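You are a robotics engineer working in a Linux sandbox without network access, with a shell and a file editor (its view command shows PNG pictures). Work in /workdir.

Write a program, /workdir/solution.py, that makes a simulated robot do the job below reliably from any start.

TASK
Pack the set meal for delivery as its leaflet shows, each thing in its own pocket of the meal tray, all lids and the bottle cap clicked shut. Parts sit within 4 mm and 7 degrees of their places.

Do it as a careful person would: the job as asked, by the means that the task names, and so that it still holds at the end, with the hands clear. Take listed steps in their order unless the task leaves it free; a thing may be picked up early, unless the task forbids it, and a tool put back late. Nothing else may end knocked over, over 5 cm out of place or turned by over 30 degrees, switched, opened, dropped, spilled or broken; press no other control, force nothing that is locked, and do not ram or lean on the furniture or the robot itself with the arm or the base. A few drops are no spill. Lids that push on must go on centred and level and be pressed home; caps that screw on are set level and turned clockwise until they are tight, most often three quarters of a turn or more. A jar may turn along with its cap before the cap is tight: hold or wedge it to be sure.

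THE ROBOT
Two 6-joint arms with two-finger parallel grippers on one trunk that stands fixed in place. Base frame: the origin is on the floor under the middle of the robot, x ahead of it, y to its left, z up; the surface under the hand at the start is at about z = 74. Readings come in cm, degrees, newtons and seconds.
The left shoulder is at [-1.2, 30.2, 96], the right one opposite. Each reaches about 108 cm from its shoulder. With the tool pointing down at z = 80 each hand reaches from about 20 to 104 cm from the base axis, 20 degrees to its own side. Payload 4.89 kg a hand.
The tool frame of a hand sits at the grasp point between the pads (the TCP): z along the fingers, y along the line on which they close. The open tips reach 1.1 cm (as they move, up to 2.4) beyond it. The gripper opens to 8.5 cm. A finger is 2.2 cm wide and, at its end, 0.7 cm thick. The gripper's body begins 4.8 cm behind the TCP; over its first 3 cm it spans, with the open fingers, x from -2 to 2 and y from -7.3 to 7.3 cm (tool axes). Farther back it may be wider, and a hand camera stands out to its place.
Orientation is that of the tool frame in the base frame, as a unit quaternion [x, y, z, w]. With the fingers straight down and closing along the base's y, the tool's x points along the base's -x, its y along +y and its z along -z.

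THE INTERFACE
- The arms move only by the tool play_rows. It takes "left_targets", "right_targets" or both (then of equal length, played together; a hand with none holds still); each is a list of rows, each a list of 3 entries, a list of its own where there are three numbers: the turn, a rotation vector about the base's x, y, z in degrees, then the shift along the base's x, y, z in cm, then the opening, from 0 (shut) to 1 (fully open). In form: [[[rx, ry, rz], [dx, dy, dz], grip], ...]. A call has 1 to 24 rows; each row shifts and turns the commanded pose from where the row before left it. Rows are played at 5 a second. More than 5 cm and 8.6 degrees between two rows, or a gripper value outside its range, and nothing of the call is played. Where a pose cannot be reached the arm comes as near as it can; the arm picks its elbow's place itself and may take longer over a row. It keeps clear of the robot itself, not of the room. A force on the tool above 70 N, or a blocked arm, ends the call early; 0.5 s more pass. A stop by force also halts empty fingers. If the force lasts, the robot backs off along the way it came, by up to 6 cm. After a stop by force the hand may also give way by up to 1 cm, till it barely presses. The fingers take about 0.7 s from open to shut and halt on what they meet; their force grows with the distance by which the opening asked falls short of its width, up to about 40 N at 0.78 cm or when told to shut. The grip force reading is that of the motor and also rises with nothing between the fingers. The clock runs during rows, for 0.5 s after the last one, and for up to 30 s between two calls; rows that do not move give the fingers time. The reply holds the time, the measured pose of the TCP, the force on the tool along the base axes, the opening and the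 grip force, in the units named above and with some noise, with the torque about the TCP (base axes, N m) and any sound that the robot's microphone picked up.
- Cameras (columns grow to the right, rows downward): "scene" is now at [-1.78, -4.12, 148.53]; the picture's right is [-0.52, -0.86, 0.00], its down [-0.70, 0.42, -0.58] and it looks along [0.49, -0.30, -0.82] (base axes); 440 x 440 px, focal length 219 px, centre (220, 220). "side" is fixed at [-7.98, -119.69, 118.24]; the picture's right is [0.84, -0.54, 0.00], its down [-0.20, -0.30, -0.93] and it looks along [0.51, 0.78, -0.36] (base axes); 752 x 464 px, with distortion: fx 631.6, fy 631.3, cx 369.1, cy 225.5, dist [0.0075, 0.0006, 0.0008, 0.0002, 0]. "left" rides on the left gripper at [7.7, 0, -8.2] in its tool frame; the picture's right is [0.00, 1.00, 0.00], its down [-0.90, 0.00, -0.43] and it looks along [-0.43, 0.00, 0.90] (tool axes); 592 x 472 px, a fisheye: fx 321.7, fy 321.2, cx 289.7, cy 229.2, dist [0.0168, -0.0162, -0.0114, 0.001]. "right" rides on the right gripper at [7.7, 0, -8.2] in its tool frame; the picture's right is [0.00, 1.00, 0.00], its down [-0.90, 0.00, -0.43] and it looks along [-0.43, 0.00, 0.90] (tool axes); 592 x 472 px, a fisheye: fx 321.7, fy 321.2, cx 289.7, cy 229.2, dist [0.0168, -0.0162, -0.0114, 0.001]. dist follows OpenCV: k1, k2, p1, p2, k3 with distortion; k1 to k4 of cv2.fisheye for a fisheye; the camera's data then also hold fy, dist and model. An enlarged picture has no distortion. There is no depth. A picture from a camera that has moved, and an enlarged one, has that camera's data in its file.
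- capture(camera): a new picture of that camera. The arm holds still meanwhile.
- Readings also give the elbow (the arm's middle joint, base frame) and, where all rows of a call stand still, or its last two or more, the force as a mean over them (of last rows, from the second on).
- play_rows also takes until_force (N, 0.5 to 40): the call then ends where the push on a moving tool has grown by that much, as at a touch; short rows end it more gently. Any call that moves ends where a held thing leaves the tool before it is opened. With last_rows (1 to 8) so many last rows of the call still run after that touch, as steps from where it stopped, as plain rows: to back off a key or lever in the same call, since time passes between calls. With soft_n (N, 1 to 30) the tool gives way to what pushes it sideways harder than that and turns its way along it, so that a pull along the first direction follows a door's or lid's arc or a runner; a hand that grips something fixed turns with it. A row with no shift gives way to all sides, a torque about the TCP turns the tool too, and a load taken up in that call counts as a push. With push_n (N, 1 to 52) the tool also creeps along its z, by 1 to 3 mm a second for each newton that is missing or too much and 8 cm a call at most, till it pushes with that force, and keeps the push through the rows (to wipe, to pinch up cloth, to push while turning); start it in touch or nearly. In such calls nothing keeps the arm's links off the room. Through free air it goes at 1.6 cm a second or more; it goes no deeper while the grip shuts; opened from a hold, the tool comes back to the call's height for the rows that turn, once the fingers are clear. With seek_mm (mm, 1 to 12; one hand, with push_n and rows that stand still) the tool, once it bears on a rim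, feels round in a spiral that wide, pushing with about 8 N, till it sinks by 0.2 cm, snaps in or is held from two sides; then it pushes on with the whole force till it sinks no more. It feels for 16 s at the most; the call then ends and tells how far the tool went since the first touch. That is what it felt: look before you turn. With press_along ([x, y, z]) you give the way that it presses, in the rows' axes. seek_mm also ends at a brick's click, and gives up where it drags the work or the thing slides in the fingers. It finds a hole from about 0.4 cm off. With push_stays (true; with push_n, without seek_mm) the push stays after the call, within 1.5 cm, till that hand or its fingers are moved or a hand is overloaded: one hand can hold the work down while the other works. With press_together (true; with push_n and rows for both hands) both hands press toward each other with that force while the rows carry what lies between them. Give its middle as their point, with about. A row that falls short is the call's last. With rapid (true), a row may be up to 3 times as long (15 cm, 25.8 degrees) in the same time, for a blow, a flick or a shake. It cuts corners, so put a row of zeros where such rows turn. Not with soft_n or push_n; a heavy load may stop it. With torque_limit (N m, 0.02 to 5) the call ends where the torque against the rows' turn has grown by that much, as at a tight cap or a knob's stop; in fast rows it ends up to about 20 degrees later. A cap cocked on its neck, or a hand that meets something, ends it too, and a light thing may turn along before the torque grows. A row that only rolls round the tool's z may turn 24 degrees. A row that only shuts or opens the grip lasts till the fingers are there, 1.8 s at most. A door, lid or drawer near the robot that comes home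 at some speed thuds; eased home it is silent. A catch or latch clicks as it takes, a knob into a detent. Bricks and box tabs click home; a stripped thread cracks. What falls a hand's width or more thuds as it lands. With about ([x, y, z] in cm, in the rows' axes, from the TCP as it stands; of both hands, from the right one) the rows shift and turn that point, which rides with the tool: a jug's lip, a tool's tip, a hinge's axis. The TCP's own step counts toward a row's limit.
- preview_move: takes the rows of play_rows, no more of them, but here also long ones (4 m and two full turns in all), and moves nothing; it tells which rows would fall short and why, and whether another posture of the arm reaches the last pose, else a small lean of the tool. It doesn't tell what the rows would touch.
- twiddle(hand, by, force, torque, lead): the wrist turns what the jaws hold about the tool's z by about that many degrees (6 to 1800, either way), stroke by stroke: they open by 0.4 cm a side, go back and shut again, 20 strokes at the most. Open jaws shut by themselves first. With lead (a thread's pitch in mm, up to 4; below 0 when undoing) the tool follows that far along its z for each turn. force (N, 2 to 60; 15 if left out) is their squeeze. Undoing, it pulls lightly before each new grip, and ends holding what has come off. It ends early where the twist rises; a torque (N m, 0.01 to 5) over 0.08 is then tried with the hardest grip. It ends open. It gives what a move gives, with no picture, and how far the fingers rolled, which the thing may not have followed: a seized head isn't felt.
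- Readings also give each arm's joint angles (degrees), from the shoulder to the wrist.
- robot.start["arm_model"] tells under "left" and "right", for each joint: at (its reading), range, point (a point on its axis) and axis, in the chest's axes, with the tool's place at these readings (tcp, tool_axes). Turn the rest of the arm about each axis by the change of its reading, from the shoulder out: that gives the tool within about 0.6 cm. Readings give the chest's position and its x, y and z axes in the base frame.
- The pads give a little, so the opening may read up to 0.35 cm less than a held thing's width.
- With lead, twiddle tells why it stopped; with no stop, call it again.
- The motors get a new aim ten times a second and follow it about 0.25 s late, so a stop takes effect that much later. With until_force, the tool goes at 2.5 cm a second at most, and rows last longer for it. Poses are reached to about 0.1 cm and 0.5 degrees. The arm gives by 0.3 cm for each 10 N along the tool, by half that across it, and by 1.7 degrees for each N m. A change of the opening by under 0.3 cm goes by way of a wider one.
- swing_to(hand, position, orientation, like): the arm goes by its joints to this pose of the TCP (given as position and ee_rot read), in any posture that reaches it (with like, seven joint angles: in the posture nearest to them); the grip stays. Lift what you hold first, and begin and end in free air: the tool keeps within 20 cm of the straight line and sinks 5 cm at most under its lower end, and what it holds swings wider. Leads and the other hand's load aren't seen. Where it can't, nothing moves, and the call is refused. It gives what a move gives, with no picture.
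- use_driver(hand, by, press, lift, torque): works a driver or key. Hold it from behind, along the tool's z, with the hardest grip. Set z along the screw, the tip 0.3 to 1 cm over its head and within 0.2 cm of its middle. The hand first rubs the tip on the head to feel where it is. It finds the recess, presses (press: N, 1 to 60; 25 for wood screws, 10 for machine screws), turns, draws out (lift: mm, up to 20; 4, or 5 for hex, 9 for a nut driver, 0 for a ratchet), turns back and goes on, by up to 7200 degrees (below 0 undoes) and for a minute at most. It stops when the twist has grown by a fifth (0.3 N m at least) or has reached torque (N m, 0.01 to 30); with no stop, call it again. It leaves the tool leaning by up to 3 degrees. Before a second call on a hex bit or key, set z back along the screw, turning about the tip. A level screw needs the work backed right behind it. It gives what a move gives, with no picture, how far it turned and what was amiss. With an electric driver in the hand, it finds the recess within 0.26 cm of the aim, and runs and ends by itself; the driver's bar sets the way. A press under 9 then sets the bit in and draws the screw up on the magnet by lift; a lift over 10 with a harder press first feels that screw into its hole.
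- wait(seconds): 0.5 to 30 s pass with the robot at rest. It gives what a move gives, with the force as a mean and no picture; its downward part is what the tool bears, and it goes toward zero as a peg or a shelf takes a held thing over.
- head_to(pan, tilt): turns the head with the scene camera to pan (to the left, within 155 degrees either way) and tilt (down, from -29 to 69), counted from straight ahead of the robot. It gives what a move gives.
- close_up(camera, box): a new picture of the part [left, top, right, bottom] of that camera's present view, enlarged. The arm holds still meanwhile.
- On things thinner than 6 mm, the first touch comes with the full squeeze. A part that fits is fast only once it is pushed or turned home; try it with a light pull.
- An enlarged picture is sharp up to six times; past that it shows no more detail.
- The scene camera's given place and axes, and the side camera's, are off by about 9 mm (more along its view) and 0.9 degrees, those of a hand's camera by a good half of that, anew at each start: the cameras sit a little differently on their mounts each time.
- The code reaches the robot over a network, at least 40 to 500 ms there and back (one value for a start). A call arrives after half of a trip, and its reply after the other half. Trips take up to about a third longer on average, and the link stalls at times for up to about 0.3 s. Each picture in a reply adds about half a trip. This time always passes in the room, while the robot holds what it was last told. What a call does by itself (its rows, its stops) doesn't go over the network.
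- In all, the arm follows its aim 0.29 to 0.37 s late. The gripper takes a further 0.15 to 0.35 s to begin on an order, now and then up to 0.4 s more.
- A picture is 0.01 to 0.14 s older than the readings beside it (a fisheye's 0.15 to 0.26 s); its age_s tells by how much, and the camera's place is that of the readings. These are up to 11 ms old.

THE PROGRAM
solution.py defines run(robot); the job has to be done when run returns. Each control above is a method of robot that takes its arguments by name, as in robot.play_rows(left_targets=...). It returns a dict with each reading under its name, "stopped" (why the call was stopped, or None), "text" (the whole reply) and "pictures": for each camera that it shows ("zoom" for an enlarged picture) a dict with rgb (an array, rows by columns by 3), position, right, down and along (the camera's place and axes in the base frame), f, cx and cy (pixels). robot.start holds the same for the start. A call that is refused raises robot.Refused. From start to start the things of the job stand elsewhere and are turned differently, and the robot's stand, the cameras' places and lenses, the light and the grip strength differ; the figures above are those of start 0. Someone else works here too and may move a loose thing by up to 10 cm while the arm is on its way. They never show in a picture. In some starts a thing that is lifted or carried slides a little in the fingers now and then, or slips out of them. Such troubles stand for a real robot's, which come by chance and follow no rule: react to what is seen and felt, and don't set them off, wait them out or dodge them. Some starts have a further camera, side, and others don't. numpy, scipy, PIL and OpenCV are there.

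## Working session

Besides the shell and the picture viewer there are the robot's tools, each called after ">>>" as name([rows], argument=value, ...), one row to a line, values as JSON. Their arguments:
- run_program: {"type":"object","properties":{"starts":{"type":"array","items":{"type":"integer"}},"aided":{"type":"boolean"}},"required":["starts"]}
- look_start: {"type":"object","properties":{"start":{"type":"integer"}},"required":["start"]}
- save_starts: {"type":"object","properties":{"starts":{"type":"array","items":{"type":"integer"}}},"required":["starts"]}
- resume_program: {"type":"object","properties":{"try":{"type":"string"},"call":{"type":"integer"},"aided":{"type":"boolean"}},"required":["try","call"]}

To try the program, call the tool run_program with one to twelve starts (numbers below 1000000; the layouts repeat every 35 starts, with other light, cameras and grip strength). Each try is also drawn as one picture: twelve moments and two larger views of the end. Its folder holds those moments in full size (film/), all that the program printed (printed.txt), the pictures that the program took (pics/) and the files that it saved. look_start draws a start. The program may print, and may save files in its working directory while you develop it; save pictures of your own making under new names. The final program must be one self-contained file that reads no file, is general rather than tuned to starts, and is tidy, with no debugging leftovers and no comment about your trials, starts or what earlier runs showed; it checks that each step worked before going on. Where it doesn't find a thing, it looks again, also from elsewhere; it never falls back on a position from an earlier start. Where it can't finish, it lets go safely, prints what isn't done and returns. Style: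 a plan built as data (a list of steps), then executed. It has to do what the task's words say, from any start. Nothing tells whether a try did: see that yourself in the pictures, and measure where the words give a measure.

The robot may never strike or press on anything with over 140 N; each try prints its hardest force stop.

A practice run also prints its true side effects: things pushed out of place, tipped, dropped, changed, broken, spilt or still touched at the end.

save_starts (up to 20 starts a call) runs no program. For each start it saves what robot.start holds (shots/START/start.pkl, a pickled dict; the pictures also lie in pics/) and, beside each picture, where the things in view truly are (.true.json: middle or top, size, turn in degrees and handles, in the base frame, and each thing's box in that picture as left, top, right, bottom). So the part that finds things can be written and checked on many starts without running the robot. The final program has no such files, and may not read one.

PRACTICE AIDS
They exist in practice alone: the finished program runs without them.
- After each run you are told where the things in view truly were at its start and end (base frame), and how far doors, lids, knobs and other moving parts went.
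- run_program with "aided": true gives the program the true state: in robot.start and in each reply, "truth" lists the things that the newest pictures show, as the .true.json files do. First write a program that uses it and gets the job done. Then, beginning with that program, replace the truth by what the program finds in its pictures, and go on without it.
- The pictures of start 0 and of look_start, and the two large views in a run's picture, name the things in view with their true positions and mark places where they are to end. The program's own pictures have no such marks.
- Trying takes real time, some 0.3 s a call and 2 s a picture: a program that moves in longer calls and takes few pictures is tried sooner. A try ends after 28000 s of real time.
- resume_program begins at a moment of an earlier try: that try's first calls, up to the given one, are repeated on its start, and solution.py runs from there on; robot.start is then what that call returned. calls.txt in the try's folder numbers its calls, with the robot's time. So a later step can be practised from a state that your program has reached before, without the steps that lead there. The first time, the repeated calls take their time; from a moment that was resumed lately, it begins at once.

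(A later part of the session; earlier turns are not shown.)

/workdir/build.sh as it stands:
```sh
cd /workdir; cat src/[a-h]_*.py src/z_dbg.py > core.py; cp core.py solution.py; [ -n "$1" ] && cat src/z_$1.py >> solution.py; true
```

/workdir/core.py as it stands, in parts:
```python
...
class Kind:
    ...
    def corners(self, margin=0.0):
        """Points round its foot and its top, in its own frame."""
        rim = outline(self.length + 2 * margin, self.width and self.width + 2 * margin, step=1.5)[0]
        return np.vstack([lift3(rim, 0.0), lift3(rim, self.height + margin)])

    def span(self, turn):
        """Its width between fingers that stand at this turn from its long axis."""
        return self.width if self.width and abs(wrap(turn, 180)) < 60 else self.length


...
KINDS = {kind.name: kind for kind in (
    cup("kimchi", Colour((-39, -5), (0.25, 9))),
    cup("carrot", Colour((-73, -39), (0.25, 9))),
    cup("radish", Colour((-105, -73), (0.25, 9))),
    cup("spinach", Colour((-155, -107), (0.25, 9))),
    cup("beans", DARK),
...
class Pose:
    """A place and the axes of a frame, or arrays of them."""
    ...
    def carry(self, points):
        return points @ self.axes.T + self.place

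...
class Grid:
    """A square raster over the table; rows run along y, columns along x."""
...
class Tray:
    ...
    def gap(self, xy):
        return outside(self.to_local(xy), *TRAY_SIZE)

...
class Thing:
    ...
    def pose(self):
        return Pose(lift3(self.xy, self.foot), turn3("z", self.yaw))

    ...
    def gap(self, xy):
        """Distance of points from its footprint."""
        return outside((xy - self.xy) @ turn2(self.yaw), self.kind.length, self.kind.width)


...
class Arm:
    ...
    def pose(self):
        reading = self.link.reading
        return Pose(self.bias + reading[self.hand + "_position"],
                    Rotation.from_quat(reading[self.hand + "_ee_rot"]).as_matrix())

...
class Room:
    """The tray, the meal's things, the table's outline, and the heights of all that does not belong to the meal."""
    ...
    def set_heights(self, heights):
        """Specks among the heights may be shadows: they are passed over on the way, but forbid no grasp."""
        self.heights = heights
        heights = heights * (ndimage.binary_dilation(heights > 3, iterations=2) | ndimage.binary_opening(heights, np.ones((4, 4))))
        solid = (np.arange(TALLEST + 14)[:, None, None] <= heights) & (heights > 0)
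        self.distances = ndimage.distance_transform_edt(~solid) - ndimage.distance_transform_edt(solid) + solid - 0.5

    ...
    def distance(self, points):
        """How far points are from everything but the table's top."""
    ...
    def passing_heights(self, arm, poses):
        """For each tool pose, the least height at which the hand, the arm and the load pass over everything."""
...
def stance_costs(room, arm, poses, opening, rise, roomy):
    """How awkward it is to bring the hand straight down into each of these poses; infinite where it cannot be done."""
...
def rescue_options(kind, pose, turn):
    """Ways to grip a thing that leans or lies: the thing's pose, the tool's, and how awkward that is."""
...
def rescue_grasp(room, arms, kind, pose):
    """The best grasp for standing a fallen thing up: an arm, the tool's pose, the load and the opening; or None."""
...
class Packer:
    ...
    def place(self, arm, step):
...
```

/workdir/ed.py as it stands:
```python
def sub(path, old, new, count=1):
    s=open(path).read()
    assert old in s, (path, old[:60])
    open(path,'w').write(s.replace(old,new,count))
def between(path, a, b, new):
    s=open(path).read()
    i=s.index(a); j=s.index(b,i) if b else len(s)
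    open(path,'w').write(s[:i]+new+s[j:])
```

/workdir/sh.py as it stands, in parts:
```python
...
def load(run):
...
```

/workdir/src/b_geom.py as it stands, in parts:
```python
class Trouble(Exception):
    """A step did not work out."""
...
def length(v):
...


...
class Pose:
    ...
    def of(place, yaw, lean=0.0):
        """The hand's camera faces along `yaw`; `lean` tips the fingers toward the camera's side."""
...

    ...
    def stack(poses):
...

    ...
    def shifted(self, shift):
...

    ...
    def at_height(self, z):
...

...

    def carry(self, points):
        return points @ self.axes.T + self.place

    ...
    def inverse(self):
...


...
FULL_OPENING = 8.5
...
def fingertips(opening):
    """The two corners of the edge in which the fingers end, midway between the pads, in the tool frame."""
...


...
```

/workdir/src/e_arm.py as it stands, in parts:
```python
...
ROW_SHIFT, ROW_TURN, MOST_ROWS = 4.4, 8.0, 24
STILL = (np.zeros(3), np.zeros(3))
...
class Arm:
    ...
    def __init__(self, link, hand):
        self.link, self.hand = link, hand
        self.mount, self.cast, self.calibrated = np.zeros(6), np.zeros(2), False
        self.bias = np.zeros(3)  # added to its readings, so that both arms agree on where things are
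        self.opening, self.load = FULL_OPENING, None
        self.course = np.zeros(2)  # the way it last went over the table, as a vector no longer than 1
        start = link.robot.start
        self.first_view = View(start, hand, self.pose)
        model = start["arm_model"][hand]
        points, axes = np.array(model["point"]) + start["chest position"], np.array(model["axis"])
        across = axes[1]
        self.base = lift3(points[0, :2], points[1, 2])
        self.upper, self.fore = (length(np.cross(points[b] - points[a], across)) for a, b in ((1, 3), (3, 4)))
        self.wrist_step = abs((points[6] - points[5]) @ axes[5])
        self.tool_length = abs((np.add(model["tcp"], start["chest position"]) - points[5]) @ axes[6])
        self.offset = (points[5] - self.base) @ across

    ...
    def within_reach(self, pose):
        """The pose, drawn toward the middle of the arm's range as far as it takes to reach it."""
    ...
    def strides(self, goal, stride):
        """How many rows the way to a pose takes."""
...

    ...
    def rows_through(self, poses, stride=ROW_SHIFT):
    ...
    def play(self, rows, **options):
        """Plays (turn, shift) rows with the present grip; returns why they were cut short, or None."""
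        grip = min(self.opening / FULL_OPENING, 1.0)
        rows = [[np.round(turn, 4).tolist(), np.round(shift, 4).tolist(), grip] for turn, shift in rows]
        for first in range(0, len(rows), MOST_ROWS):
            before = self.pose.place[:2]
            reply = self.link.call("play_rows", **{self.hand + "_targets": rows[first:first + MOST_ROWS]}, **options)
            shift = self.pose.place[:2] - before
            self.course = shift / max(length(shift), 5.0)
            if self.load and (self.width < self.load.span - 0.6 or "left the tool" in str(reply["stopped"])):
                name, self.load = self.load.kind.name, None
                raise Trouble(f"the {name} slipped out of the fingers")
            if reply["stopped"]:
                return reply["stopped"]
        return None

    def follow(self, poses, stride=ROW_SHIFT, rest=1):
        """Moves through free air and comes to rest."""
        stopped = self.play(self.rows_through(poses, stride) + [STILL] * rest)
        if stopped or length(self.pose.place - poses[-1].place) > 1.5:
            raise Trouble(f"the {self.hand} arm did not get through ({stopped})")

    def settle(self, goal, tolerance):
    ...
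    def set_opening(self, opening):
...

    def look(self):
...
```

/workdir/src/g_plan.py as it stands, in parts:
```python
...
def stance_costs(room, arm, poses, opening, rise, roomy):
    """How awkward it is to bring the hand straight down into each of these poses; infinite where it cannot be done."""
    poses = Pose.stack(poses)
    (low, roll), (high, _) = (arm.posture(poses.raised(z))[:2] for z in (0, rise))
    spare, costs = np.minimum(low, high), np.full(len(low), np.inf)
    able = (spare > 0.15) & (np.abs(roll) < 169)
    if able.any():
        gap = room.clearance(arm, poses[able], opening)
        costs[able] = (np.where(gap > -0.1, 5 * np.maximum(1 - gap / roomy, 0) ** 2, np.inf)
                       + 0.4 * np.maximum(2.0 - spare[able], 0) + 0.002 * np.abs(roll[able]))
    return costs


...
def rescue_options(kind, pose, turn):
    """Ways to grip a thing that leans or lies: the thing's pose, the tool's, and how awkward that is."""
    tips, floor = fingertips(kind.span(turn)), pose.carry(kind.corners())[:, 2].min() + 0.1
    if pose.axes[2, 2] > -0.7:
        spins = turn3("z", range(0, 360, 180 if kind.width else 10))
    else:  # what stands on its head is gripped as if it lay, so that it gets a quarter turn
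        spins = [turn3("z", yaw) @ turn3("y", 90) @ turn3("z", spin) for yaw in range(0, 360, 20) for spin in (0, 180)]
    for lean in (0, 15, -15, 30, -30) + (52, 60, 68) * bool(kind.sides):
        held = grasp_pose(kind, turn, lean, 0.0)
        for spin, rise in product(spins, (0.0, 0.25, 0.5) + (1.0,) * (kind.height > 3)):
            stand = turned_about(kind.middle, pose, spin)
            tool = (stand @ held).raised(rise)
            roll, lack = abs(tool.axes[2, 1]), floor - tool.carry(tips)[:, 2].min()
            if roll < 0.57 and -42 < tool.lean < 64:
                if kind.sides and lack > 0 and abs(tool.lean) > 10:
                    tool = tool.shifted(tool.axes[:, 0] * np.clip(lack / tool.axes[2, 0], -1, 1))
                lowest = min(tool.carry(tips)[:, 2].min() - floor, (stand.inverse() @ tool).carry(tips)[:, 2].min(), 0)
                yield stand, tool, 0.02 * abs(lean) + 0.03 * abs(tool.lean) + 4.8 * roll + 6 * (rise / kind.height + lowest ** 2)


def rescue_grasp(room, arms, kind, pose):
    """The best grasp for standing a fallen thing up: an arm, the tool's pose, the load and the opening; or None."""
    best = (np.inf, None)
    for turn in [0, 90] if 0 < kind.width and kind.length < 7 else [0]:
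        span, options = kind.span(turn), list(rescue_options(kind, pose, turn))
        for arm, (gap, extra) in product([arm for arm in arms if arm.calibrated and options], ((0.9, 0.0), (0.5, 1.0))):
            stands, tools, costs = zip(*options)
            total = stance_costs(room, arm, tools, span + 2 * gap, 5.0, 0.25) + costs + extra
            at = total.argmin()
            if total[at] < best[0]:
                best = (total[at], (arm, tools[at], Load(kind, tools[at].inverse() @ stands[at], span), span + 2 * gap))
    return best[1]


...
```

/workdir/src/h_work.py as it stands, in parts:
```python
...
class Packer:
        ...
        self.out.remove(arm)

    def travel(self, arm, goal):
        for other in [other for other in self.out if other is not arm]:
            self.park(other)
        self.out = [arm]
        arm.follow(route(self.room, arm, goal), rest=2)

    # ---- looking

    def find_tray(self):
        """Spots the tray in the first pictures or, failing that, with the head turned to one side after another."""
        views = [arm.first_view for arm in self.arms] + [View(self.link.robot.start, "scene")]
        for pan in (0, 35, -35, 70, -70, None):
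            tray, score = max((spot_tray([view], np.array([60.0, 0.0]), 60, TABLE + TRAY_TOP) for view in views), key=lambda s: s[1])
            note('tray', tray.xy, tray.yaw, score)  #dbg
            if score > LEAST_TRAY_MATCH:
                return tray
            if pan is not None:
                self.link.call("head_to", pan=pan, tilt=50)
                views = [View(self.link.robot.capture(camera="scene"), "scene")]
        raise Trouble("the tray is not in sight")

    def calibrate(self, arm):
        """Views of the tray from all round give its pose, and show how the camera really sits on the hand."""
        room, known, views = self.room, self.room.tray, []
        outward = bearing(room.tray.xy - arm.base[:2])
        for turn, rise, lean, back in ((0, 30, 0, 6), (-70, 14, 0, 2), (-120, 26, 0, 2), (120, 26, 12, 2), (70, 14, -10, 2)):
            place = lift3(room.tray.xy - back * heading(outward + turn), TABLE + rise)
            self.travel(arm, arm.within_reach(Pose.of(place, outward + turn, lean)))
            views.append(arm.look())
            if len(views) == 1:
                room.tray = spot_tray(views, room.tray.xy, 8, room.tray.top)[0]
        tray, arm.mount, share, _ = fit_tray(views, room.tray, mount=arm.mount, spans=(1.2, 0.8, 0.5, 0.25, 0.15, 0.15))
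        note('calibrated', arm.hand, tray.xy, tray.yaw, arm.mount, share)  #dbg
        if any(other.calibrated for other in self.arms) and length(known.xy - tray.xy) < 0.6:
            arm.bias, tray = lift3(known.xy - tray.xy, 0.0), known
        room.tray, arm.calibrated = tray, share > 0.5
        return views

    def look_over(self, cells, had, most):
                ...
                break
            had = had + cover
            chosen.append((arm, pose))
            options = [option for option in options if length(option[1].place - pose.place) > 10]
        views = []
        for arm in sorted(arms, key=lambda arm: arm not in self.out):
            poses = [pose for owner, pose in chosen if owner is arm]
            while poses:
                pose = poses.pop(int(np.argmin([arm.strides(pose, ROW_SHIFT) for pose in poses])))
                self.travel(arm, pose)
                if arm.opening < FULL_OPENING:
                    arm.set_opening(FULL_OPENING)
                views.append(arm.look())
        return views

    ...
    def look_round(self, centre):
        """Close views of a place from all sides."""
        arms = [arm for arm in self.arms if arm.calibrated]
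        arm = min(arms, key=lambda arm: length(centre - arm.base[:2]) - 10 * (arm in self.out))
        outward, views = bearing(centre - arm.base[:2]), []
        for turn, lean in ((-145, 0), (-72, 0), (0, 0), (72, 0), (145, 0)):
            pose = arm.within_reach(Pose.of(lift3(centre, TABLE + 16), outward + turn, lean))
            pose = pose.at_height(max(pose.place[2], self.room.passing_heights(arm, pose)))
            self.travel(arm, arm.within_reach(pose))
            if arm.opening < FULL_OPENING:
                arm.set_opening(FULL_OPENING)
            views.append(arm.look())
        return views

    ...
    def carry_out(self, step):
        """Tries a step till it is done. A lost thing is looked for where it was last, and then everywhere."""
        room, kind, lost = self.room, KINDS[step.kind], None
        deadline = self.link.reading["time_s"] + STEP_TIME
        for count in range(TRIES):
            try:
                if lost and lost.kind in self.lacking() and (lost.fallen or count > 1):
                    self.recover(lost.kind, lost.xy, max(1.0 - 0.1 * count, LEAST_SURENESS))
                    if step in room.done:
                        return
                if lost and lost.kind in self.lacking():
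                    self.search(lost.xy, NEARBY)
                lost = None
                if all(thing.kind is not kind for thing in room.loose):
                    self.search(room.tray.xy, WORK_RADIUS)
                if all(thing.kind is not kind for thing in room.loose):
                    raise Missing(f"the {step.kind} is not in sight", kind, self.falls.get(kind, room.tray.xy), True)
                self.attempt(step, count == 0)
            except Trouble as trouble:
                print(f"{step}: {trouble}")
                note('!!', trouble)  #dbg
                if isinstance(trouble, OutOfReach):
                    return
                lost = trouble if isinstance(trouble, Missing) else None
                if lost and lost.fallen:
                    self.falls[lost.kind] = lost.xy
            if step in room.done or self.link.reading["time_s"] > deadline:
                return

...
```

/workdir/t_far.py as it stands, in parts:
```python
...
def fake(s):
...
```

```bash
cd /workdir; cat t_route.py | head -40; sh build.sh; cat > t_r2.py <<'E'
from t_route import *
import pickle,sys
run,idxs=sys.argv[1],eval(sys.argv[2])
d=pickle.load(open(f'runs/{run}/shots.pkl','rb')); r=d['room']
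R=Room(Tray(r['tray'][0],r['tray'][1],75.6)); R.grid=Grid(r['centre'],76.,1.); R.depth=r['depth']; R.set_heights(r['heights'])
R.loose=[Thing(KINDS[t['kind']],t['xy'],t['yaw'],74.) for t in r['loose'] if t['kind'] not in ('cap','seaweed','soy','beans','radish')]
A=list(fake(0).values())
for a in A: a.calibrated=True
for i in idxs:
    tg=[t for t in d['shots'][i]['tags'] if t[0]=='fallen'][0]
    k=KINDS[tg[1]]; pose=Pose(*tg[5][0][2])
    print(i,pose.carry(k.middle),pose.axes[:,2],'tray gap',R.tray.gap(pose.place[:2]), 'dist',R.distance(pose.carry(k.middle)[None]))
    opts=list(rescue_options(k,pose,0))
    st,to,co=zip(*opts)
    for a in A:
        sc=stance_costs(R,a,to,k.length+1.0,5.0,0.25)
        o=np.argsort(co)[:8]
        print(a.hand,[(round(to[j].yaw),round(to[j].lean),round(to[j].axes[2,1],2),round(co[j],2),round(sc[j],2)) for j in o])
    g=rescue_grasp(R,A,k,pose); print(g and (g[1].yaw,g[1].lean,g[1].axes[2,1]))
E
OPENBLAS_NUM_THREADS=1 python t_r2.py 023_start140 "(180,192,198)" 2>&1 | sed 's/np.float64//g'
```

```text
import sys, time, pickle
from sh import *
from dev import mosaic, show
from t_far import fake
np.set_printoptions(precision=1,suppress=True,linewidth=170)
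def room_of(run):
    d=load(run); r=d['room']; R=Room(Tray(r['tray'][0],r['tray'][1],75.6))
    R.grid=Grid(r['centre'],76.0,1.0); R.depth=r['depth']; R.loose=[thing(t) for t in r['loose']]
    V=[mk(s,r['mounts'][s['hand']],r['casts'][s['hand']]) for s in d['shots'][:r['n']]]
    R.carve(V,[np.array([6,42]),np.array([6,-42])]); return R,V,r
def put(arm,pose,width):
    arm.link.reading=dict(arm.link.reading); rd=arm.link.reading
    rd[arm.hand+'_position']=pose.place; rd[arm.hand+'_ee_rot']=Rotation.from_matrix(pose.axes).as_quat(); rd[arm.hand+'_opening']=width
if __name__=='__main__':
  run=sys.argv[1]; R,V,r=room_of(run); A=list(fake(int(run.split('start')[1])).values())
  for a in A: a.calibrated=r['cal'].get(a.hand)
  g=Grid(R.grid.centre,58,0.125); im=np.ascontiguousarray(np.clip(mosaic(V,g,75)[0],0,255).astype(np.uint8))
  H=R.heights[R.grid.index(g.xy)]; im[(H>0)&(H<26)&((np.indices(H.shape).sum(0)%4)==0)]=(255,0,255)
  P=Packer.__new__(Packer); P.room=R
  for step in PLAN:
    seat=R.seat(step); T=[t for t in R.loose if t.kind is seat.kind]
    G=[x for x in (best_grasp(R,A,t,seat) for t in T) if x]
    if not G: R.loose.remove(T[0]); R.done.append(step); continue
    x=min(G,key=lambda x:x.cost); a=x.arm; a.load=None; a.opening=x.opening
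    t0=time.time(); w0=route(R,a,(x.thing.pose@x.pose).raised(x.rise)); t1=time.time()
    put(a,x.thing.pose@x.pose,x.span); R.loose.remove(x.thing); a.load=Load(seat.kind,x.pose.inverse(),x.span); a.opening=0
    goal=P.lookout(a,best_release(R,a,a.load,seat)[0]@x.pose)
    t2=time.time(); w=route(R,a,goal); t3=time.time()
    feet=np.array([(p@a.load.pose).place for p in w]); gaps=R.clearance(a,Pose.stack(w),x.span,a.load)
    print('%-8s %s n %d/%d rows %d t %.2f %.2f mingap %.1f'%(step.kind,a.hand[0],len(w0),len(w),len(a.rows_through(w)),t1-t0,t3-t2,gaps[1:].min()),' '.join('%.0f'%h for h in feet[:,2]-74))
    for p,q in zip(feet,feet[1:]):
        h=np.clip((p[2]-75)/6,0,1); f=lambda p: tuple(int(v) for v in g.index(p[:2])[::-1])
        cv2.line(im,f(p),f(q),(int(255*h),int(255*(1-h)),0),2)
    put(a,goal,x.span); a.load=None; R.done.append(step)
  cv2.imwrite('/tmp/a.png',show(im))
180 [ 55.5 -55.5  74.8] [-0.1 -1.   0. ] tray gap 1.772303285155374 dist [2.4]
left [(-98, 60, (-0.05), (2.88), (inf)), (-98, 60, (0.12), (3.21), (inf)), (-98, 60, (-0.22), (3.68), (inf)), (-98, 60, (-0.05), (3.81), (inf)), (-98, 60, (0.29), (3.99), (inf)), (-98, 60, (0.12), (4.15), (inf)), (-98, 60, (-0.39), (4.42), (inf)), (82, -38, (0.05), (4.5), (inf))]
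right [(-98, 60, (-0.05), (2.88), (inf)), (-98, 60, (0.12), (3.21), (inf)), (-98, 60, (-0.22), (3.68), (inf)), (-98, 60, (-0.05), (3.81), (inf)), (-98, 60, (0.29), (3.99), (inf)), (-98, 60, (0.12), (4.15), (inf)), (-98, 60, (-0.39), (4.42), (inf)), (82, -38, (0.05), (4.5), (inf))]
(81.86296039520099, -29.69598505973359, (0.39043649452273205))
192 [ 55.  -54.6  75. ] [-0.5 -0.9  0.1] tray gap 0.9889623228415392 dist [1.5]
left [(-121, 57, (0.04), (2.67), (inf)), (-121, 57, (-0.14), (3.14), (inf)), (-120, 57, (0.21), (3.47), (inf)), (-121, 57, (0.04), (3.64), (inf)), (-122, 57, (-0.31), (3.91), (inf)), (-121, 57, (-0.14), (4.13), (inf)), (59, -35, (-0.04), (4.19), (inf)), (-120, 57, (0.38), (4.22), (inf))]
right [(-121, 57, (0.04), (2.67), (inf)), (-121, 57, (-0.14), (3.14), (inf)), (-120, 57, (0.21), (3.47), (inf)), (-121, 57, (0.04), (3.64), (inf)), (-122, 57, (-0.31), (3.91), (inf)), (-121, 57, (-0.14), (4.13), (inf)), (59, -35, (-0.04), (4.19), (inf)), (-120, 57, (0.38), (4.22), (inf))]
(57.58980040060317, -26.716828619597727, (0.4674657392910254))
198 [ 55.  -54.4  75. ] [-0.5 -0.8  0.1] tray gap 0.823558464566311 dist [1.3]
left [(-123, 56, (-0.01), (2.48), (inf)), (-123, 56, (0.16), (3.21), (inf)), (-124, 56, (-0.18), (3.29), (inf)), (-123, 56, (-0.01), (3.48), (inf)), (57, -34, (0.01), (3.87), (inf)), (-122, 56, (0.33), (3.98), (inf)), (-125, 56, (-0.35), (4.05), (inf)), (57, -34, (0.01), (4.18), (inf))]
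right [(-123, 56, (-0.01), (2.48), (inf)), (-123, 56, (0.16), (3.21), (inf)), (-124, 56, (-0.18), (3.29), (inf)), (-123, 56, (-0.01), (3.48), (inf)), (57, -34, (0.01), (3.87), (inf)), (-122, 56, (0.33), (3.98), (inf)), (-125, 56, (-0.35), (4.05), (inf)), (57, -34, (0.01), (4.18), (inf))]
(55.18693233941164, -25.735836944756425, (0.34938353012108897))
```

```bash
cd /workdir; cat ed.py; cp -r src old/src_023; python - <<'E'
from ed import *
sub('src/b_geom.py','''    def carry(self, points):''','''    def apart(self, other):
        """A distance between poses, in which four degrees count as one centimetre."""
        return length(self.place - other.place) + 10 * np.linalg.norm(self.axes - other.axes, axis=(-2, -1))

    def carry(self, points):''')
sub('src/e_arm.py','''        start = link.robot.start
''','''        self.shunned = []  # poses that it has failed to get to
        start = link.robot.start
''')
sub('src/e_arm.py','''            if reply["stopped"]:
                return reply["stopped"]
        return None
''','''            if reply["stopped"] or "out of reach" in reply["text"]:
                return reply["stopped"]
        return None
''')
sub('src/e_arm.py','''        """Plays (turn, shift) rows with the present grip; returns why they were cut short, or None."""''','''        """Plays (turn, shift) rows with the present grip, as far as the arm reaches; returns what stopped them, or None."""''')
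sub('src/e_arm.py','''        """Moves through free air and comes to rest."""
        stopped = self.play(self.rows_through(poses, stride) + [STILL] * rest)
        if stopped or length(self.pose.place - poses[-1].place) > 1.5:
            raise Trouble(f"the {self.hand} arm did not get through ({stopped})")
''','''        """Moves through free air and comes to rest. If it is held up, it goes back a part of the way."""
        stopped = self.play(self.rows_through(poses, stride) + [STILL] * rest)
        if stopped or self.pose.apart(poses[-1]) > 2.0:
            self.shunned.append(poses[-1])
            passed = poses[:self.pose.apart(Pose.stack(poses)).argmin()]
            self.play(self.rows_through(passed[::-1][:8], stride))
            raise Trouble(f"the {self.hand} arm did not get through ({stopped or 'out of reach'})")
''')
sub('src/g_plan.py','''0.002 * np.abs(roll[able]))
    return costs
''','''0.002 * np.abs(roll[able]))
    return costs + sum(10 * (pose.apart(poses) < 15) for pose in arm.shunned)
''')
sub('src/g_plan.py','''    tips, floor = fingertips(kind.span(turn)), pose.carry(kind.corners())[:, 2].min() + 0.1
''','''    span = kind.span(turn)
    tips, floor = fingertips(span), pose.carry(kind.corners())[:, 2].min() + 0.1
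''')
between('src/g_plan.py','''            if roll < 0.57 and -42''','''

def rescue_grasp''','''            if roll > 0.57 or not -42 < tool.lean < 64:
                continue
            if kind.sides and lack > 0 and abs(tool.lean) > 10:
                tool = tool.shifted(tool.axes[:, 0] * np.clip(lack / tool.axes[2, 0], -1, 1))
            spare = tool.carry(tips)[:, 2].min() - floor
            if spare - roll * (span / 2 + 1.2) > -0.25 * kind.narrow:
                lowest = min(spare, (stand.inverse() @ tool).carry(tips)[:, 2].min(), 0)
                yield stand, tool, 0.02 * abs(lean) + 0.03 * abs(tool.lean) + 4.8 * roll + 6 * (rise / kind.height + lowest ** 2)
''')
sub('src/h_work.py','''    # ---- looking

''','''    # ---- looking

    def look_from(self, arm, pose):
        """An empty hand's view from a pose, or from wherever it is held up on the way there."""
        with suppress(Trouble):
            self.travel(arm, arm.within_reach(pose))
            if arm.opening < FULL_OPENING:
                arm.set_opening(FULL_OPENING)
        return arm.look()

''')
sub('src/h_work.py','''            self.travel(arm, arm.within_reach(Pose.of(place, outward + turn, lean)))
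            views.append(arm.look())
''','''            views.append(self.look_from(arm, Pose.of(place, outward + turn, lean)))
''')
sub('src/h_work.py','''                pose = poses.pop(int(np.argmin([arm.strides(pose, ROW_SHIFT) for pose in poses])))
                self.travel(arm, pose)
                if arm.opening < FULL_OPENING:
                    arm.set_opening(FULL_OPENING)
                views.append(arm.look())
''','''                nearest = int(np.argmin([arm.strides(pose, ROW_SHIFT) for pose in poses]))
                views.append(self.look_from(arm, poses.pop(nearest)))
''')
sub('src/h_work.py','''            pose = pose.at_height(max(pose.place[2], self.room.passing_heights(arm, pose)))
            self.travel(arm, arm.within_reach(pose))
            if arm.opening < FULL_OPENING:
                arm.set_opening(FULL_OPENING)
            views.append(arm.look())
''','''            views.append(self.look_from(arm, pose.at_height(max(pose.place[2], self.room.passing_heights(arm, pose)))))
''')
sub('src/h_work.py','''                lost = trouble if isinstance(trouble, Missing) else None
''','''                lost = trouble if isinstance(trouble, Missing) else lost
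''')
E
sed -n '/^def rescue_options/,/^def rescue_grasp/p' src/g_plan.py; sh build.sh; python lint.py; OPENBLAS_NUM_THREADS=1 python t_r2.py 023_start140 "(180,192,198)" 2>&1 | sed 's/np.float64//g' | grep -v '^left\|^right'; OPENBLAS_NUM_THREADS=1 python t_resc.py
```

```text
def sub(path, old, new, count=1):
    s=open(path).read()
    assert old in s, (path, old[:60])
    open(path,'w').write(s.replace(old,new,count))
def between(path, a, b, new):
    s=open(path).read()
    i=s.index(a); j=s.index(b,i) if b else len(s)
    open(path,'w').write(s[:i]+new+s[j:])
def rescue_options(kind, pose, turn):
    """Ways to grip a thing that leans or lies: the thing's pose, the tool's, and how awkward that is."""
    span = kind.span(turn)
    tips, floor = fingertips(span), pose.carry(kind.corners())[:, 2].min() + 0.1
    if pose.axes[2, 2] > -0.7:
        spins = turn3("z", range(0, 360, 180 if kind.width else 10))
    else:  # what stands on its head is gripped as if it lay, so that it gets a quarter turn
        spins = [turn3("z", yaw) @ turn3("y", 90) @ turn3("z", spin) for yaw in range(0, 360, 20) for spin in (0, 180)]
    for lean in (0, 15, -15, 30, -30) + (52, 60, 68) * bool(kind.sides):
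        held = grasp_pose(kind, turn, lean, 0.0)
        for spin, rise in product(spins, (0.0, 0.25, 0.5) + (1.0,) * (kind.height > 3)):
            stand = turned_about(kind.middle, pose, spin)
            tool = (stand @ held).raised(rise)
            roll, lack = abs(tool.axes[2, 1]), floor - tool.carry(tips)[:, 2].min()
            if roll > 0.57 or not -42 < tool.lean < 64:
                continue
            if kind.sides and lack > 0 and abs(tool.lean) > 10:
                tool = tool.shifted(tool.axes[:, 0] * np.clip(lack / tool.axes[2, 0], -1, 1))
            spare = tool.carry(tips)[:, 2].min() - floor
            if spare - roll * (span / 2 + 1.2) > -0.25 * kind.narrow:
                lowest = min(spare, (stand.inverse() @ tool).carry(tips)[:, 2].min(), 0)
                yield stand, tool, 0.02 * abs(lean) + 0.03 * abs(tool.lean) + 4.8 * roll + 6 * (rise / kind.height + lowest ** 2)


def rescue_grasp(room, arms, kind, pose):
undefined set()
unused []
180 [ 55.5 -55.5  74.8] [-0.1 -1.   0. ] tray gap 1.772303285155374 dist [2.4]
None
192 [ 55.  -54.6  75. ] [-0.5 -0.9  0.1] tray gap 0.9889623228415392 dist [1.5]
(58.722920057826855, -27.070167288232202, (0.13742072426911195))
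198 [ 55.  -54.4  75. ] [-0.5 -0.8  0.1] tray gap 0.823558464566311 dist [1.3]
(55.93927470712836, -25.937184978483653, (0.18182116788468078))
cap (60, -10) r l60/-30 z0.10/-0.20 d2 | r l60/-30 z0.10/-0.20 d3 | l l60/-30 z0.10/-0.20 d2 | r l60/-30 z0.10/-0.20 d0 | r l60/-30 z0.10/-0.20 d2 | l l60/-30 z0.10/-0.20 d3 0s
cap (90, -10) r l60/-30 z0.10/-0.20 d2 | *r l0/0 z0.35/0.35 d0 | *r l0/0 z0.35/0.35 d0 | l l60/-30 z0.10/-0.20 d2 | r l60/-30 z0.10/-0.20 d2 | r l-38/52 z-0.05/-0.59 d3 0s
cap (60, -25.225) r l-38/52 z-0.05/-0.59 d4 | *r l0/0 z0.35/0.35 d3 | r l60/-30 z0.10/-0.19 d4 | r l60/-30 z0.10/-0.20 d3 | r l60/-30 z0.10/-0.19 d3 | *l l0/0 z0.35/0.35 d3 0s
cap (60, -10) r l60/-30 z0.05/-0.30 d2 | r l60/-30 z0.05/-0.30 d2 | r l60/-30 z0.05/-0.30 d2 | r l60/-30 z0.05/-0.30 d2 | r l60/-30 z0.05/-0.30 d2 | r l60/-30 z0.05/-0.30 d2 0s
cap (90, -10) r l60/-30 z0.05/-0.30 d18 | r l60/-30 z0.05/-0.30 d18 | r l60/-30 z0.05/-0.30 d18 | r l60/-30 z0.05/-0.30 d18 | r l60/-30 z0.05/-0.30 d18 | r l60/-30 z0.05/-0.30 d18 7s
cap (60, -25.225) r l60/-30 z0.05/-0.30 d4 | r l60/-30 z0.05/-0.30 d4 | r l60/-30 z0.05/-0.30 d4 | r l60/-30 z0.05/-0.30 d4 | r l60/-30 z0.05/-0.30 d4 | r l60/-30 z0.05/-0.30 d4 0s
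beans (60, -10) r l-17/68 z0.73/1.80 d2 | r l-17/68 z0.73/1.80 d3 | l l-17/68 z0.73/1.80 d2 | l l-17/68 z0.73/1.80 d0 | l l-17/68 z0.73/1.80 d0 | r l-17/68 z0.73/1.80 d2 0s
beans (90, -10) r l-17/68 z0.73/1.80 d2 | r l-17/68 z0.86/1.80 d2 | *r l0/0 z1.18/1.02 d0 | l l55/-30 z1.23/1.80 d2 | r l-17/68 z0.73/1.80 d2 | r l-17/68 z0.73/1.80 d3 0s
beans (60, -23.55) r l-17/68 z0.73/1.80 d3 | r l55/-30 z1.73/1.84 d4 | l l-17/68 z0.73/1.80 d3 | l l-17/68 z0.73/1.80 d2 | l l-17/68 z0.73/1.80 d2 | r l-33/52 z1.54/1.84 d2 0s
soy (60, -10) r l-38/52 z0.10/0.93 d2 | r l60/-30 z0.10/1.40 d3 | r l60/-30 z0.10/1.40 d2 | l l-38/52 z0.10/0.93 d0 | l l-38/52 z0.10/0.93 d0 | r l-38/52 z0.10/0.93 d2 0s
soy (90, -10) r l-38/52 z0.10/0.93 d2 | r l-22/68 z0.43/1.60 d2 | *r l0/0 z0.48/0.48 d0 | l l60/-30 z0.10/1.40 d0 | l l-38/52 z0.10/0.93 d3 | r l-38/52 z0.10/0.93 d3 0s
soy (60, -24.900000000000002) r l-30/60 z-0.02/0.73 d3 | r l60/-30 z0.84/1.60 d4 | r l60/-30 z0.75/1.60 d4 | l l-38/52 z0.10/0.93 d3 | l l-38/52 z0.60/1.60 d3 | r l-30/60 z0.71/1.60 d3 0s
yoghurt (60, -10) r l-22/68 z0.10/2.82 d2 | r l-22/68 z0.10/2.82 d2 | l l-22/68 z0.10/2.82 d0 | l l-22/68 z0.10/2.82 d0 | l l-22/68 z0.10/2.82 d0 | r l-22/68 z0.10/2.82 d2 0s
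yoghurt (90, -10) r l-22/68 z0.10/2.82 d2 | r l-22/68 z0.32/3.20 d2 | *r l0/0 z0.76/0.76 d0 | l l60/-30 z0.37/3.20 d2 | l l-22/68 z0.10/2.82 d2 | r l-22/68 z0.10/2.82 d3 0s
yoghurt (60, -24.200000000000003) r l-22/68 z0.10/2.82 d2 | r l60/-30 z1.40/3.20 d3 | r l60/-30 z0.37/3.20 d3 | l l-22/68 z0.10/2.82 d2 | l l-38/52 z0.40/3.20 d3 | r l-38/52 z1.17/3.20 d3 0s
seaweed (60, -10) r l-38/52 z-0.08/1.21 d2 | r l60/-30 z0.10/1.68 d3 | l l60/-30 z0.10/1.68 d2 | r l60/-30 z0.10/1.68 d0 | l l-38/52 z-0.08/1.21 d0 | r l-38/52 z-0.08/1.21 d2 0s
seaweed (90, -10) r l-38/52 z-0.08/1.21 d2 | *r l0/0 z0.44/0.44 d0 | *r l0/0 z0.44/0.44 d0 | l l60/-30 z0.10/1.68 d2 | l l-38/52 z-0.08/1.21 d2 | r l-38/52 z-0.08/1.21 d3 0s
seaweed (60, -23.5) r l-38/52 z-0.08/1.21 d2 | *r l0/0 z0.44/0.44 d2 | r l60/-30 z0.10/1.68 d2 | l l-38/52 z-0.08/1.21 d2 | r l60/-30 z0.10/1.68 d2 | *l l0/0 z0.44/0.44 d2 0s
```

```bash
cd /workdir; cat src/c_view.py
```

```text
# ---------------------------------------------------------------- pictures

TABLE_TINT = np.float32([-0.22, 0.125])  # the blue table's chroma under white light


class View:
    """A picture with its camera. `mount` corrects the stated camera pose: a shift and a turn in its own axes."""

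    def __init__(self, reply, camera, tool=None, opening=FULL_OPENING, mount=np.zeros(6), cast=np.zeros(2)):
        self.picture = picture = reply["pictures"][camera]
        self.camera, self.tool, self.opening = camera, tool, opening
        self.rgb = np.asarray(picture["rgb"], np.float32)
        self.focal = np.array([picture["f"], picture.get("fy", picture["f"])])
        self.middle = np.array([picture["cx"], picture["cy"]]) - 0.5
        self.fisheye = picture["dist"] if picture.get("model") == "fisheye" else None
        u, _, v = np.linalg.svd(np.stack([picture["right"], picture["down"], picture["along"]], 1))
        self.stated_axes = u @ v
        self.remount(mount)
        self.usable = self.find_usable()
        self.rebalance(cast)

    def remount(self, mount):
        self.place = np.asarray(self.picture["position"], float) + self.stated_axes @ mount[:3]
        self.axes = self.stated_axes @ Rotation.from_rotvec(mount[3:], degrees=True).as_matrix()

    def stretch(self, angle):
        k, s = self.fisheye, angle * angle
        return 1 + s * (k[0] + s * (k[1] + s * (k[2] + s * k[3])))

    def project(self, points):
        q = (points - self.place) @ self.axes
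        if self.fisheye is None:
            scale = 1 / np.maximum(q[..., 2], 1e-3)
        else:
            radius = np.hypot(q[..., 0], q[..., 1]) + 1e-9
            angle = np.minimum(np.arctan2(radius, q[..., 2]), 1.3)
            scale = angle * self.stretch(angle) / radius
        return q[..., :2] * scale[..., None] * self.focal + self.middle

    def rays(self, pixels):
        """Unit rays through pixels, in the camera's own axes."""
        q = (pixels - self.middle) / self.focal
        if self.fisheye is None:
            return lift3(q, 1.0) / length(lift3(q, 1.0))[..., None]
        radius = length(q) + 1e-9
        angle = radius
        for _ in range(8):
            angle = radius / self.stretch(angle)
        return lift3(q * (np.sin(angle) / radius)[..., None], np.cos(angle))

    def land(self, rays, z):
        """Where rays meet the level plane at height z."""
        way = rays @ self.axes.T
        return self.place[:2] + way[:, :2] * ((z - self.place[2]) / way[:, 2])[:, None]

    def find_usable(self):
        """The pixels that show the room, not the lens's rim or the hand's own gripper."""
        rows, cols = self.rgb.shape[:2]
        usable = np.zeros((rows, cols), np.uint8)
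        usable[2:-2, 2:-2] = 1
        if self.fisheye is not None:
            v, u = np.mgrid[:rows, :cols]
            usable[np.hypot(u - self.middle[0], v - self.middle[1]) > 0.97 * self.focal[0]] = 0
        if self.tool is not None:
            for low, high in gripper_boxes(self.opening)[1:]:
                usable[self.silhouette(self.tool.carry(box_points(low - 0.05, high + 0.05, 1.0)))] = 0
        return usable

    def rebalance(self, cast):
        """Takes the camera's colour cast out, and notes how light the table is."""
        gains = np.exp([-cast[0], 0, -cast[1]]).astype(np.float32)
        self.rgb = (np.asarray(self.picture["rgb"], np.float32) + 12) * gains - 12
        rgb = self.rgb[::4, ::4][self.usable[::4, ::4] > 0]
        red, blue = chroma(rgb).T
        bare = (blue - red > 0.14) & (red < -0.05) & (blue > 0) & (rgb[:, 1] > 50)
        self.table_light = float(np.median(rgb[bare, 1])) if bare.sum() > 100 else 160.0

    def sample(self, points, image=None):
        """What the picture (or an image made from it) shows at a 2-d array of points, and where it shows them."""
        return self.read(self.project(points).astype(np.float32), self.rgb if image is None else image)

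    def read(self, pixels, image):
        values = cv2.remap(image, pixels, None, cv2.INTER_LINEAR, borderMode=cv2.BORDER_REPLICATE)
        return values, cv2.remap(self.usable, pixels, None, cv2.INTER_NEAREST) > 0

    def plane(self, grid, z):
        """The pixels of a level grid's cells, and how steeply each is seen (0 to 1)."""
        points = lift3(grid.coarse, z)
        way = self.place - points
        steep = np.clip((way[..., 2] / length(way) - 0.5) / 0.35, 0, 1)
        return grid.refine(self.project(points)), grid.refine(steep)

    def silhouette(self, points):
        mask = np.zeros(self.rgb.shape[:2], np.uint8)
        pixels = np.round(np.clip(self.project(points), -3000, 3000)).astype(np.int32)
        return cv2.fillConvexPoly(mask, cv2.convexHull(pixels), 1) > 0

    def hide(self, kind, pose, margin):
        """Leaves out the pixels that a thing covers; of a lid that can be seen through, only its skirt."""
        covered = self.silhouette(pose.carry(kind.corners(margin)))
        if kind.see_through:
            window = outline(kind.length - 0.7, kind.width and kind.width - 0.7)[0]
            covered &= ~np.logical_and(*(self.silhouette(pose.carry(lift3(window, z))) for z in (0.0, kind.height)))
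        self.usable[covered] = 0


def chroma(rgb):
    """Red over green and blue over green, as logarithms: nearly the same in light and in shade."""
    logs = np.log(np.maximum(rgb, 0) + 12.0)
    return np.stack([logs[..., 0] - logs[..., 1], logs[..., 2] - logs[..., 1]], -1)


def colour_cast(views):
    """The commonest chroma among a camera's nearly grey pixels: that of paper and walls."""
    rgb = np.vstack([cv2.blur(view.rgb, (3, 3))[::2, ::2][view.usable[::2, ::2] > 0] for view in views])
    tone = chroma(rgb[(rgb.min(1) > 120) & (rgb.max(1) < 248)])
    not_table = np.exp(10 * np.minimum(tone[:, 0] - tone[:, 1], 0.05))
    counts, *edges = np.histogram2d(*tone.T, bins=np.arange(-0.105, 0.11, 0.01), weights=not_table)
    at = np.unravel_index(ndimage.gaussian_filter(counts, 0.7).argmax(), counts.shape)
    return np.array([edge[i] + 0.005 for edge, i in zip(edges, at)])


def redness(rgb):
    return np.clip((chroma(rgb)[..., 0] - 0.12) / 0.3, 0, 1) * (chroma(rgb)[..., 1] > -0.35) * (rgb[..., 0] > 35)


def correlate(image, kernel):
    return cv2.filter2D(image.astype(np.float32), -1, kernel.astype(np.float32), borderType=cv2.BORDER_CONSTANT)


def tamed(misfit):
    """Misfits whose squares grow only slowly beyond 1, so that stray edges count little."""
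    return np.sign(misfit) * np.sqrt(np.log1p(misfit ** 2))


def peak_along(strength):
    """For each row, where it is strongest (to a fraction of a sample) and how strong; 0 if that is at an end."""
    rows, best = np.arange(len(strength)), strength.argmax(1)
    inner = np.clip(best, 1, strength.shape[1] - 2)
    before, top, after = (strength[rows, inner + k] for k in (-1, 0, 1))
    shift = np.clip(0.5 * (before - after) / np.minimum(before - 2 * top + after, -1e-6), -0.5, 0.5)
    return inner + shift, np.where(best == inner, top, 0.0)


# ---------------------------------------------------------------- the tray

@dataclass
class Tray:
    xy: np.ndarray
    yaw: float
    top: float

    def to_base(self, local):
        return local @ turn2(self.yaw).T + self.xy

    def to_local(self, xy):
        return (xy - self.xy) @ turn2(self.yaw)

    def gap(self, xy):
        return outside(self.to_local(xy), *TRAY_SIZE)

    def hull(self, margin=0.0):
        rim = self.to_base(outline(*np.add(TRAY_SIZE, 2 * margin), step=3.0)[0])
        return np.vstack([lift3(rim, self.top), lift3(rim, TABLE)])

    def pocket(self, name):
        pocket = POCKETS[name]
        return self.to_base(np.array([pocket.x, pocket.y])), self.yaw + pocket.turn


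def tray_pattern(cell):
    """Kernels that weigh the tray's red face against its pockets and surroundings, for each turn."""
    patch = Grid(np.zeros(2), 22, cell).xy
    kernels = {}
    for yaw in range(-180, 180, 4):
        local = patch @ turn2(yaw)
        edge = outside(local, *TRAY_SIZE)
        face = edge < 0
        for p in POCKETS.values():
            face &= outside((local - (p.x, p.y)) @ turn2(p.turn), p.length, p.width) > 0
        rest = ~face & (edge < 2)
        kernels[yaw] = face / face.sum() - rest / rest.sum()
    return kernels


TRAY_CELL, LEAST_TRAY_MATCH = 0.7, 0.3
TRAY_PATTERN = tray_pattern(TRAY_CELL)


def spot_tray(views, centre, half, top):
    """The tray's rough pose from the pattern of its red face, and how well that pattern matches (0 to 1)."""
    grid = Grid(centre, half + 22, TRAY_CELL)
    rgb, seen = (np.array(part) for part in zip(*(view.sample(lift3(grid.xy, top)) for view in views)))
    evidence = ((redness(rgb) - 0.35) * seen).sum(0) / np.maximum(seen.sum(0), 1)
    best = (None, -np.inf)
    for yaw, kernel in TRAY_PATTERN.items():
        score = correlate(evidence, kernel)
        at = np.unravel_index(score.argmax(), score.shape)
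        if score[at] > best[1]:
            best = (Tray(grid.xy[at].copy(), float(yaw), top), float(score[at]))
    return best


def tray_contour():
    """Points on the rims of the tray and of its pockets, with normals that point onto the red face."""
    points, normals = outline(*TRAY_SIZE, TRAY_CORNER + 0.3, 0.5)
    parts = [(points, -normals)]
    for p in POCKETS.values():
        points, normals = outline(p.length, p.width, 0.5, 0.4)
        parts.append((points @ turn2(p.turn).T + (p.x, p.y), normals @ turn2(p.turn).T))
    return *(np.vstack(part) for part in zip(*parts)), np.arange(sum(len(part[0]) for part in parts)) >= len(parts[0][0])


TRAY_POINTS, TRAY_NORMALS, ON_POCKET = tray_contour()


def tray_edges(view, tray, span):
    """Finds the tray's edges near their expected places: contour indices, rays, and how many were looked for."""
    steps = np.linspace(-span - 0.15, span + 0.15, int((span + 0.15) / 0.02) + 1)
    away = (TRAY_NORMALS * (tray.to_local(view.place[:2]) - TRAY_POINTS)).sum(1) > 0
    index = np.flatnonzero(ON_POCKET | away)
    lines = lift3(tray.to_base(TRAY_POINTS[index, None] + TRAY_NORMALS[index, None] * steps[:, None]), tray.top)
    rgb, seen = view.sample(lines)
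    seen = seen[:, steps > -0.1].all(1)
    rise = ndimage.gaussian_filter1d(rgb[..., 0] - 0.5 * rgb[..., 1], 1.5, axis=1, order=1) / 0.04
    at, strength = peak_along(rise)
    rows = np.arange(len(index))
    face = rgb[rows, np.minimum(at.astype(int) + 6, len(steps) - 1)]
    good = seen & (strength > 25) & (redness(face) > 0.3)
    points = lines[:, 0] + (lines[:, 1] - lines[:, 0]) * at[:, None]
    return index[good], view.rays(view.project(points[good])), int(seen.sum())


def tray_misfit(view, tray, index, rays):
    return ((tray.to_local(view.land(rays, tray.top)) - TRAY_POINTS[index]) * TRAY_NORMALS[index]).sum(1)


def fit_tray(views, tray, focus=None, mount=None, spans=(0.5, 0.25, 0.15)):
    """Refines the tray's pose, best near the point in focus, and the camera's mount if one is given.

    Returns the tray, the mount, the share of its edges in view that agree, and their number.
    """
    weight = 1 / np.hypot(1, length(tray.to_base(TRAY_POINTS) - focus) / 7) if focus is not None else np.ones(len(TRAY_POINTS))
    first = np.r_[tray.xy, tray.yaw, [] if mount is None else mount]
    centre = np.r_[first[:3], np.zeros(len(first) - 3)]
    firmness = 1.0 if focus is None else np.array([6.0, 6.0, 1.2])  # so that a few stray edges cannot shift it

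    def unpack(x):
        for view in views if mount is not None else ():
            view.remount(x[3:])
        return Tray(x[:2].copy(), float(x[2]), tray.top)

    def misfits(x, edges):
        guess = unpack(x)
        return np.concatenate([tray_misfit(v, guess, index, rays) for v, (index, rays, _) in zip(views, edges)])

    x = first
    for span in spans:
        edges = [tray_edges(view, unpack(x), span) for view in views]
        weights = weight[np.concatenate([index for index, _, _ in edges])]
        x = least_squares(lambda x: np.r_[weights * tamed(misfits(x, edges) / (0.2 * span)), firmness * (x - centre)], x, max_nfev=30).x
    agree = int((np.abs(misfits(x, edges)) < 0.1).sum())
    return unpack(x), x[3:], agree / max(sum(e[2] for e in edges), 1), agree
```

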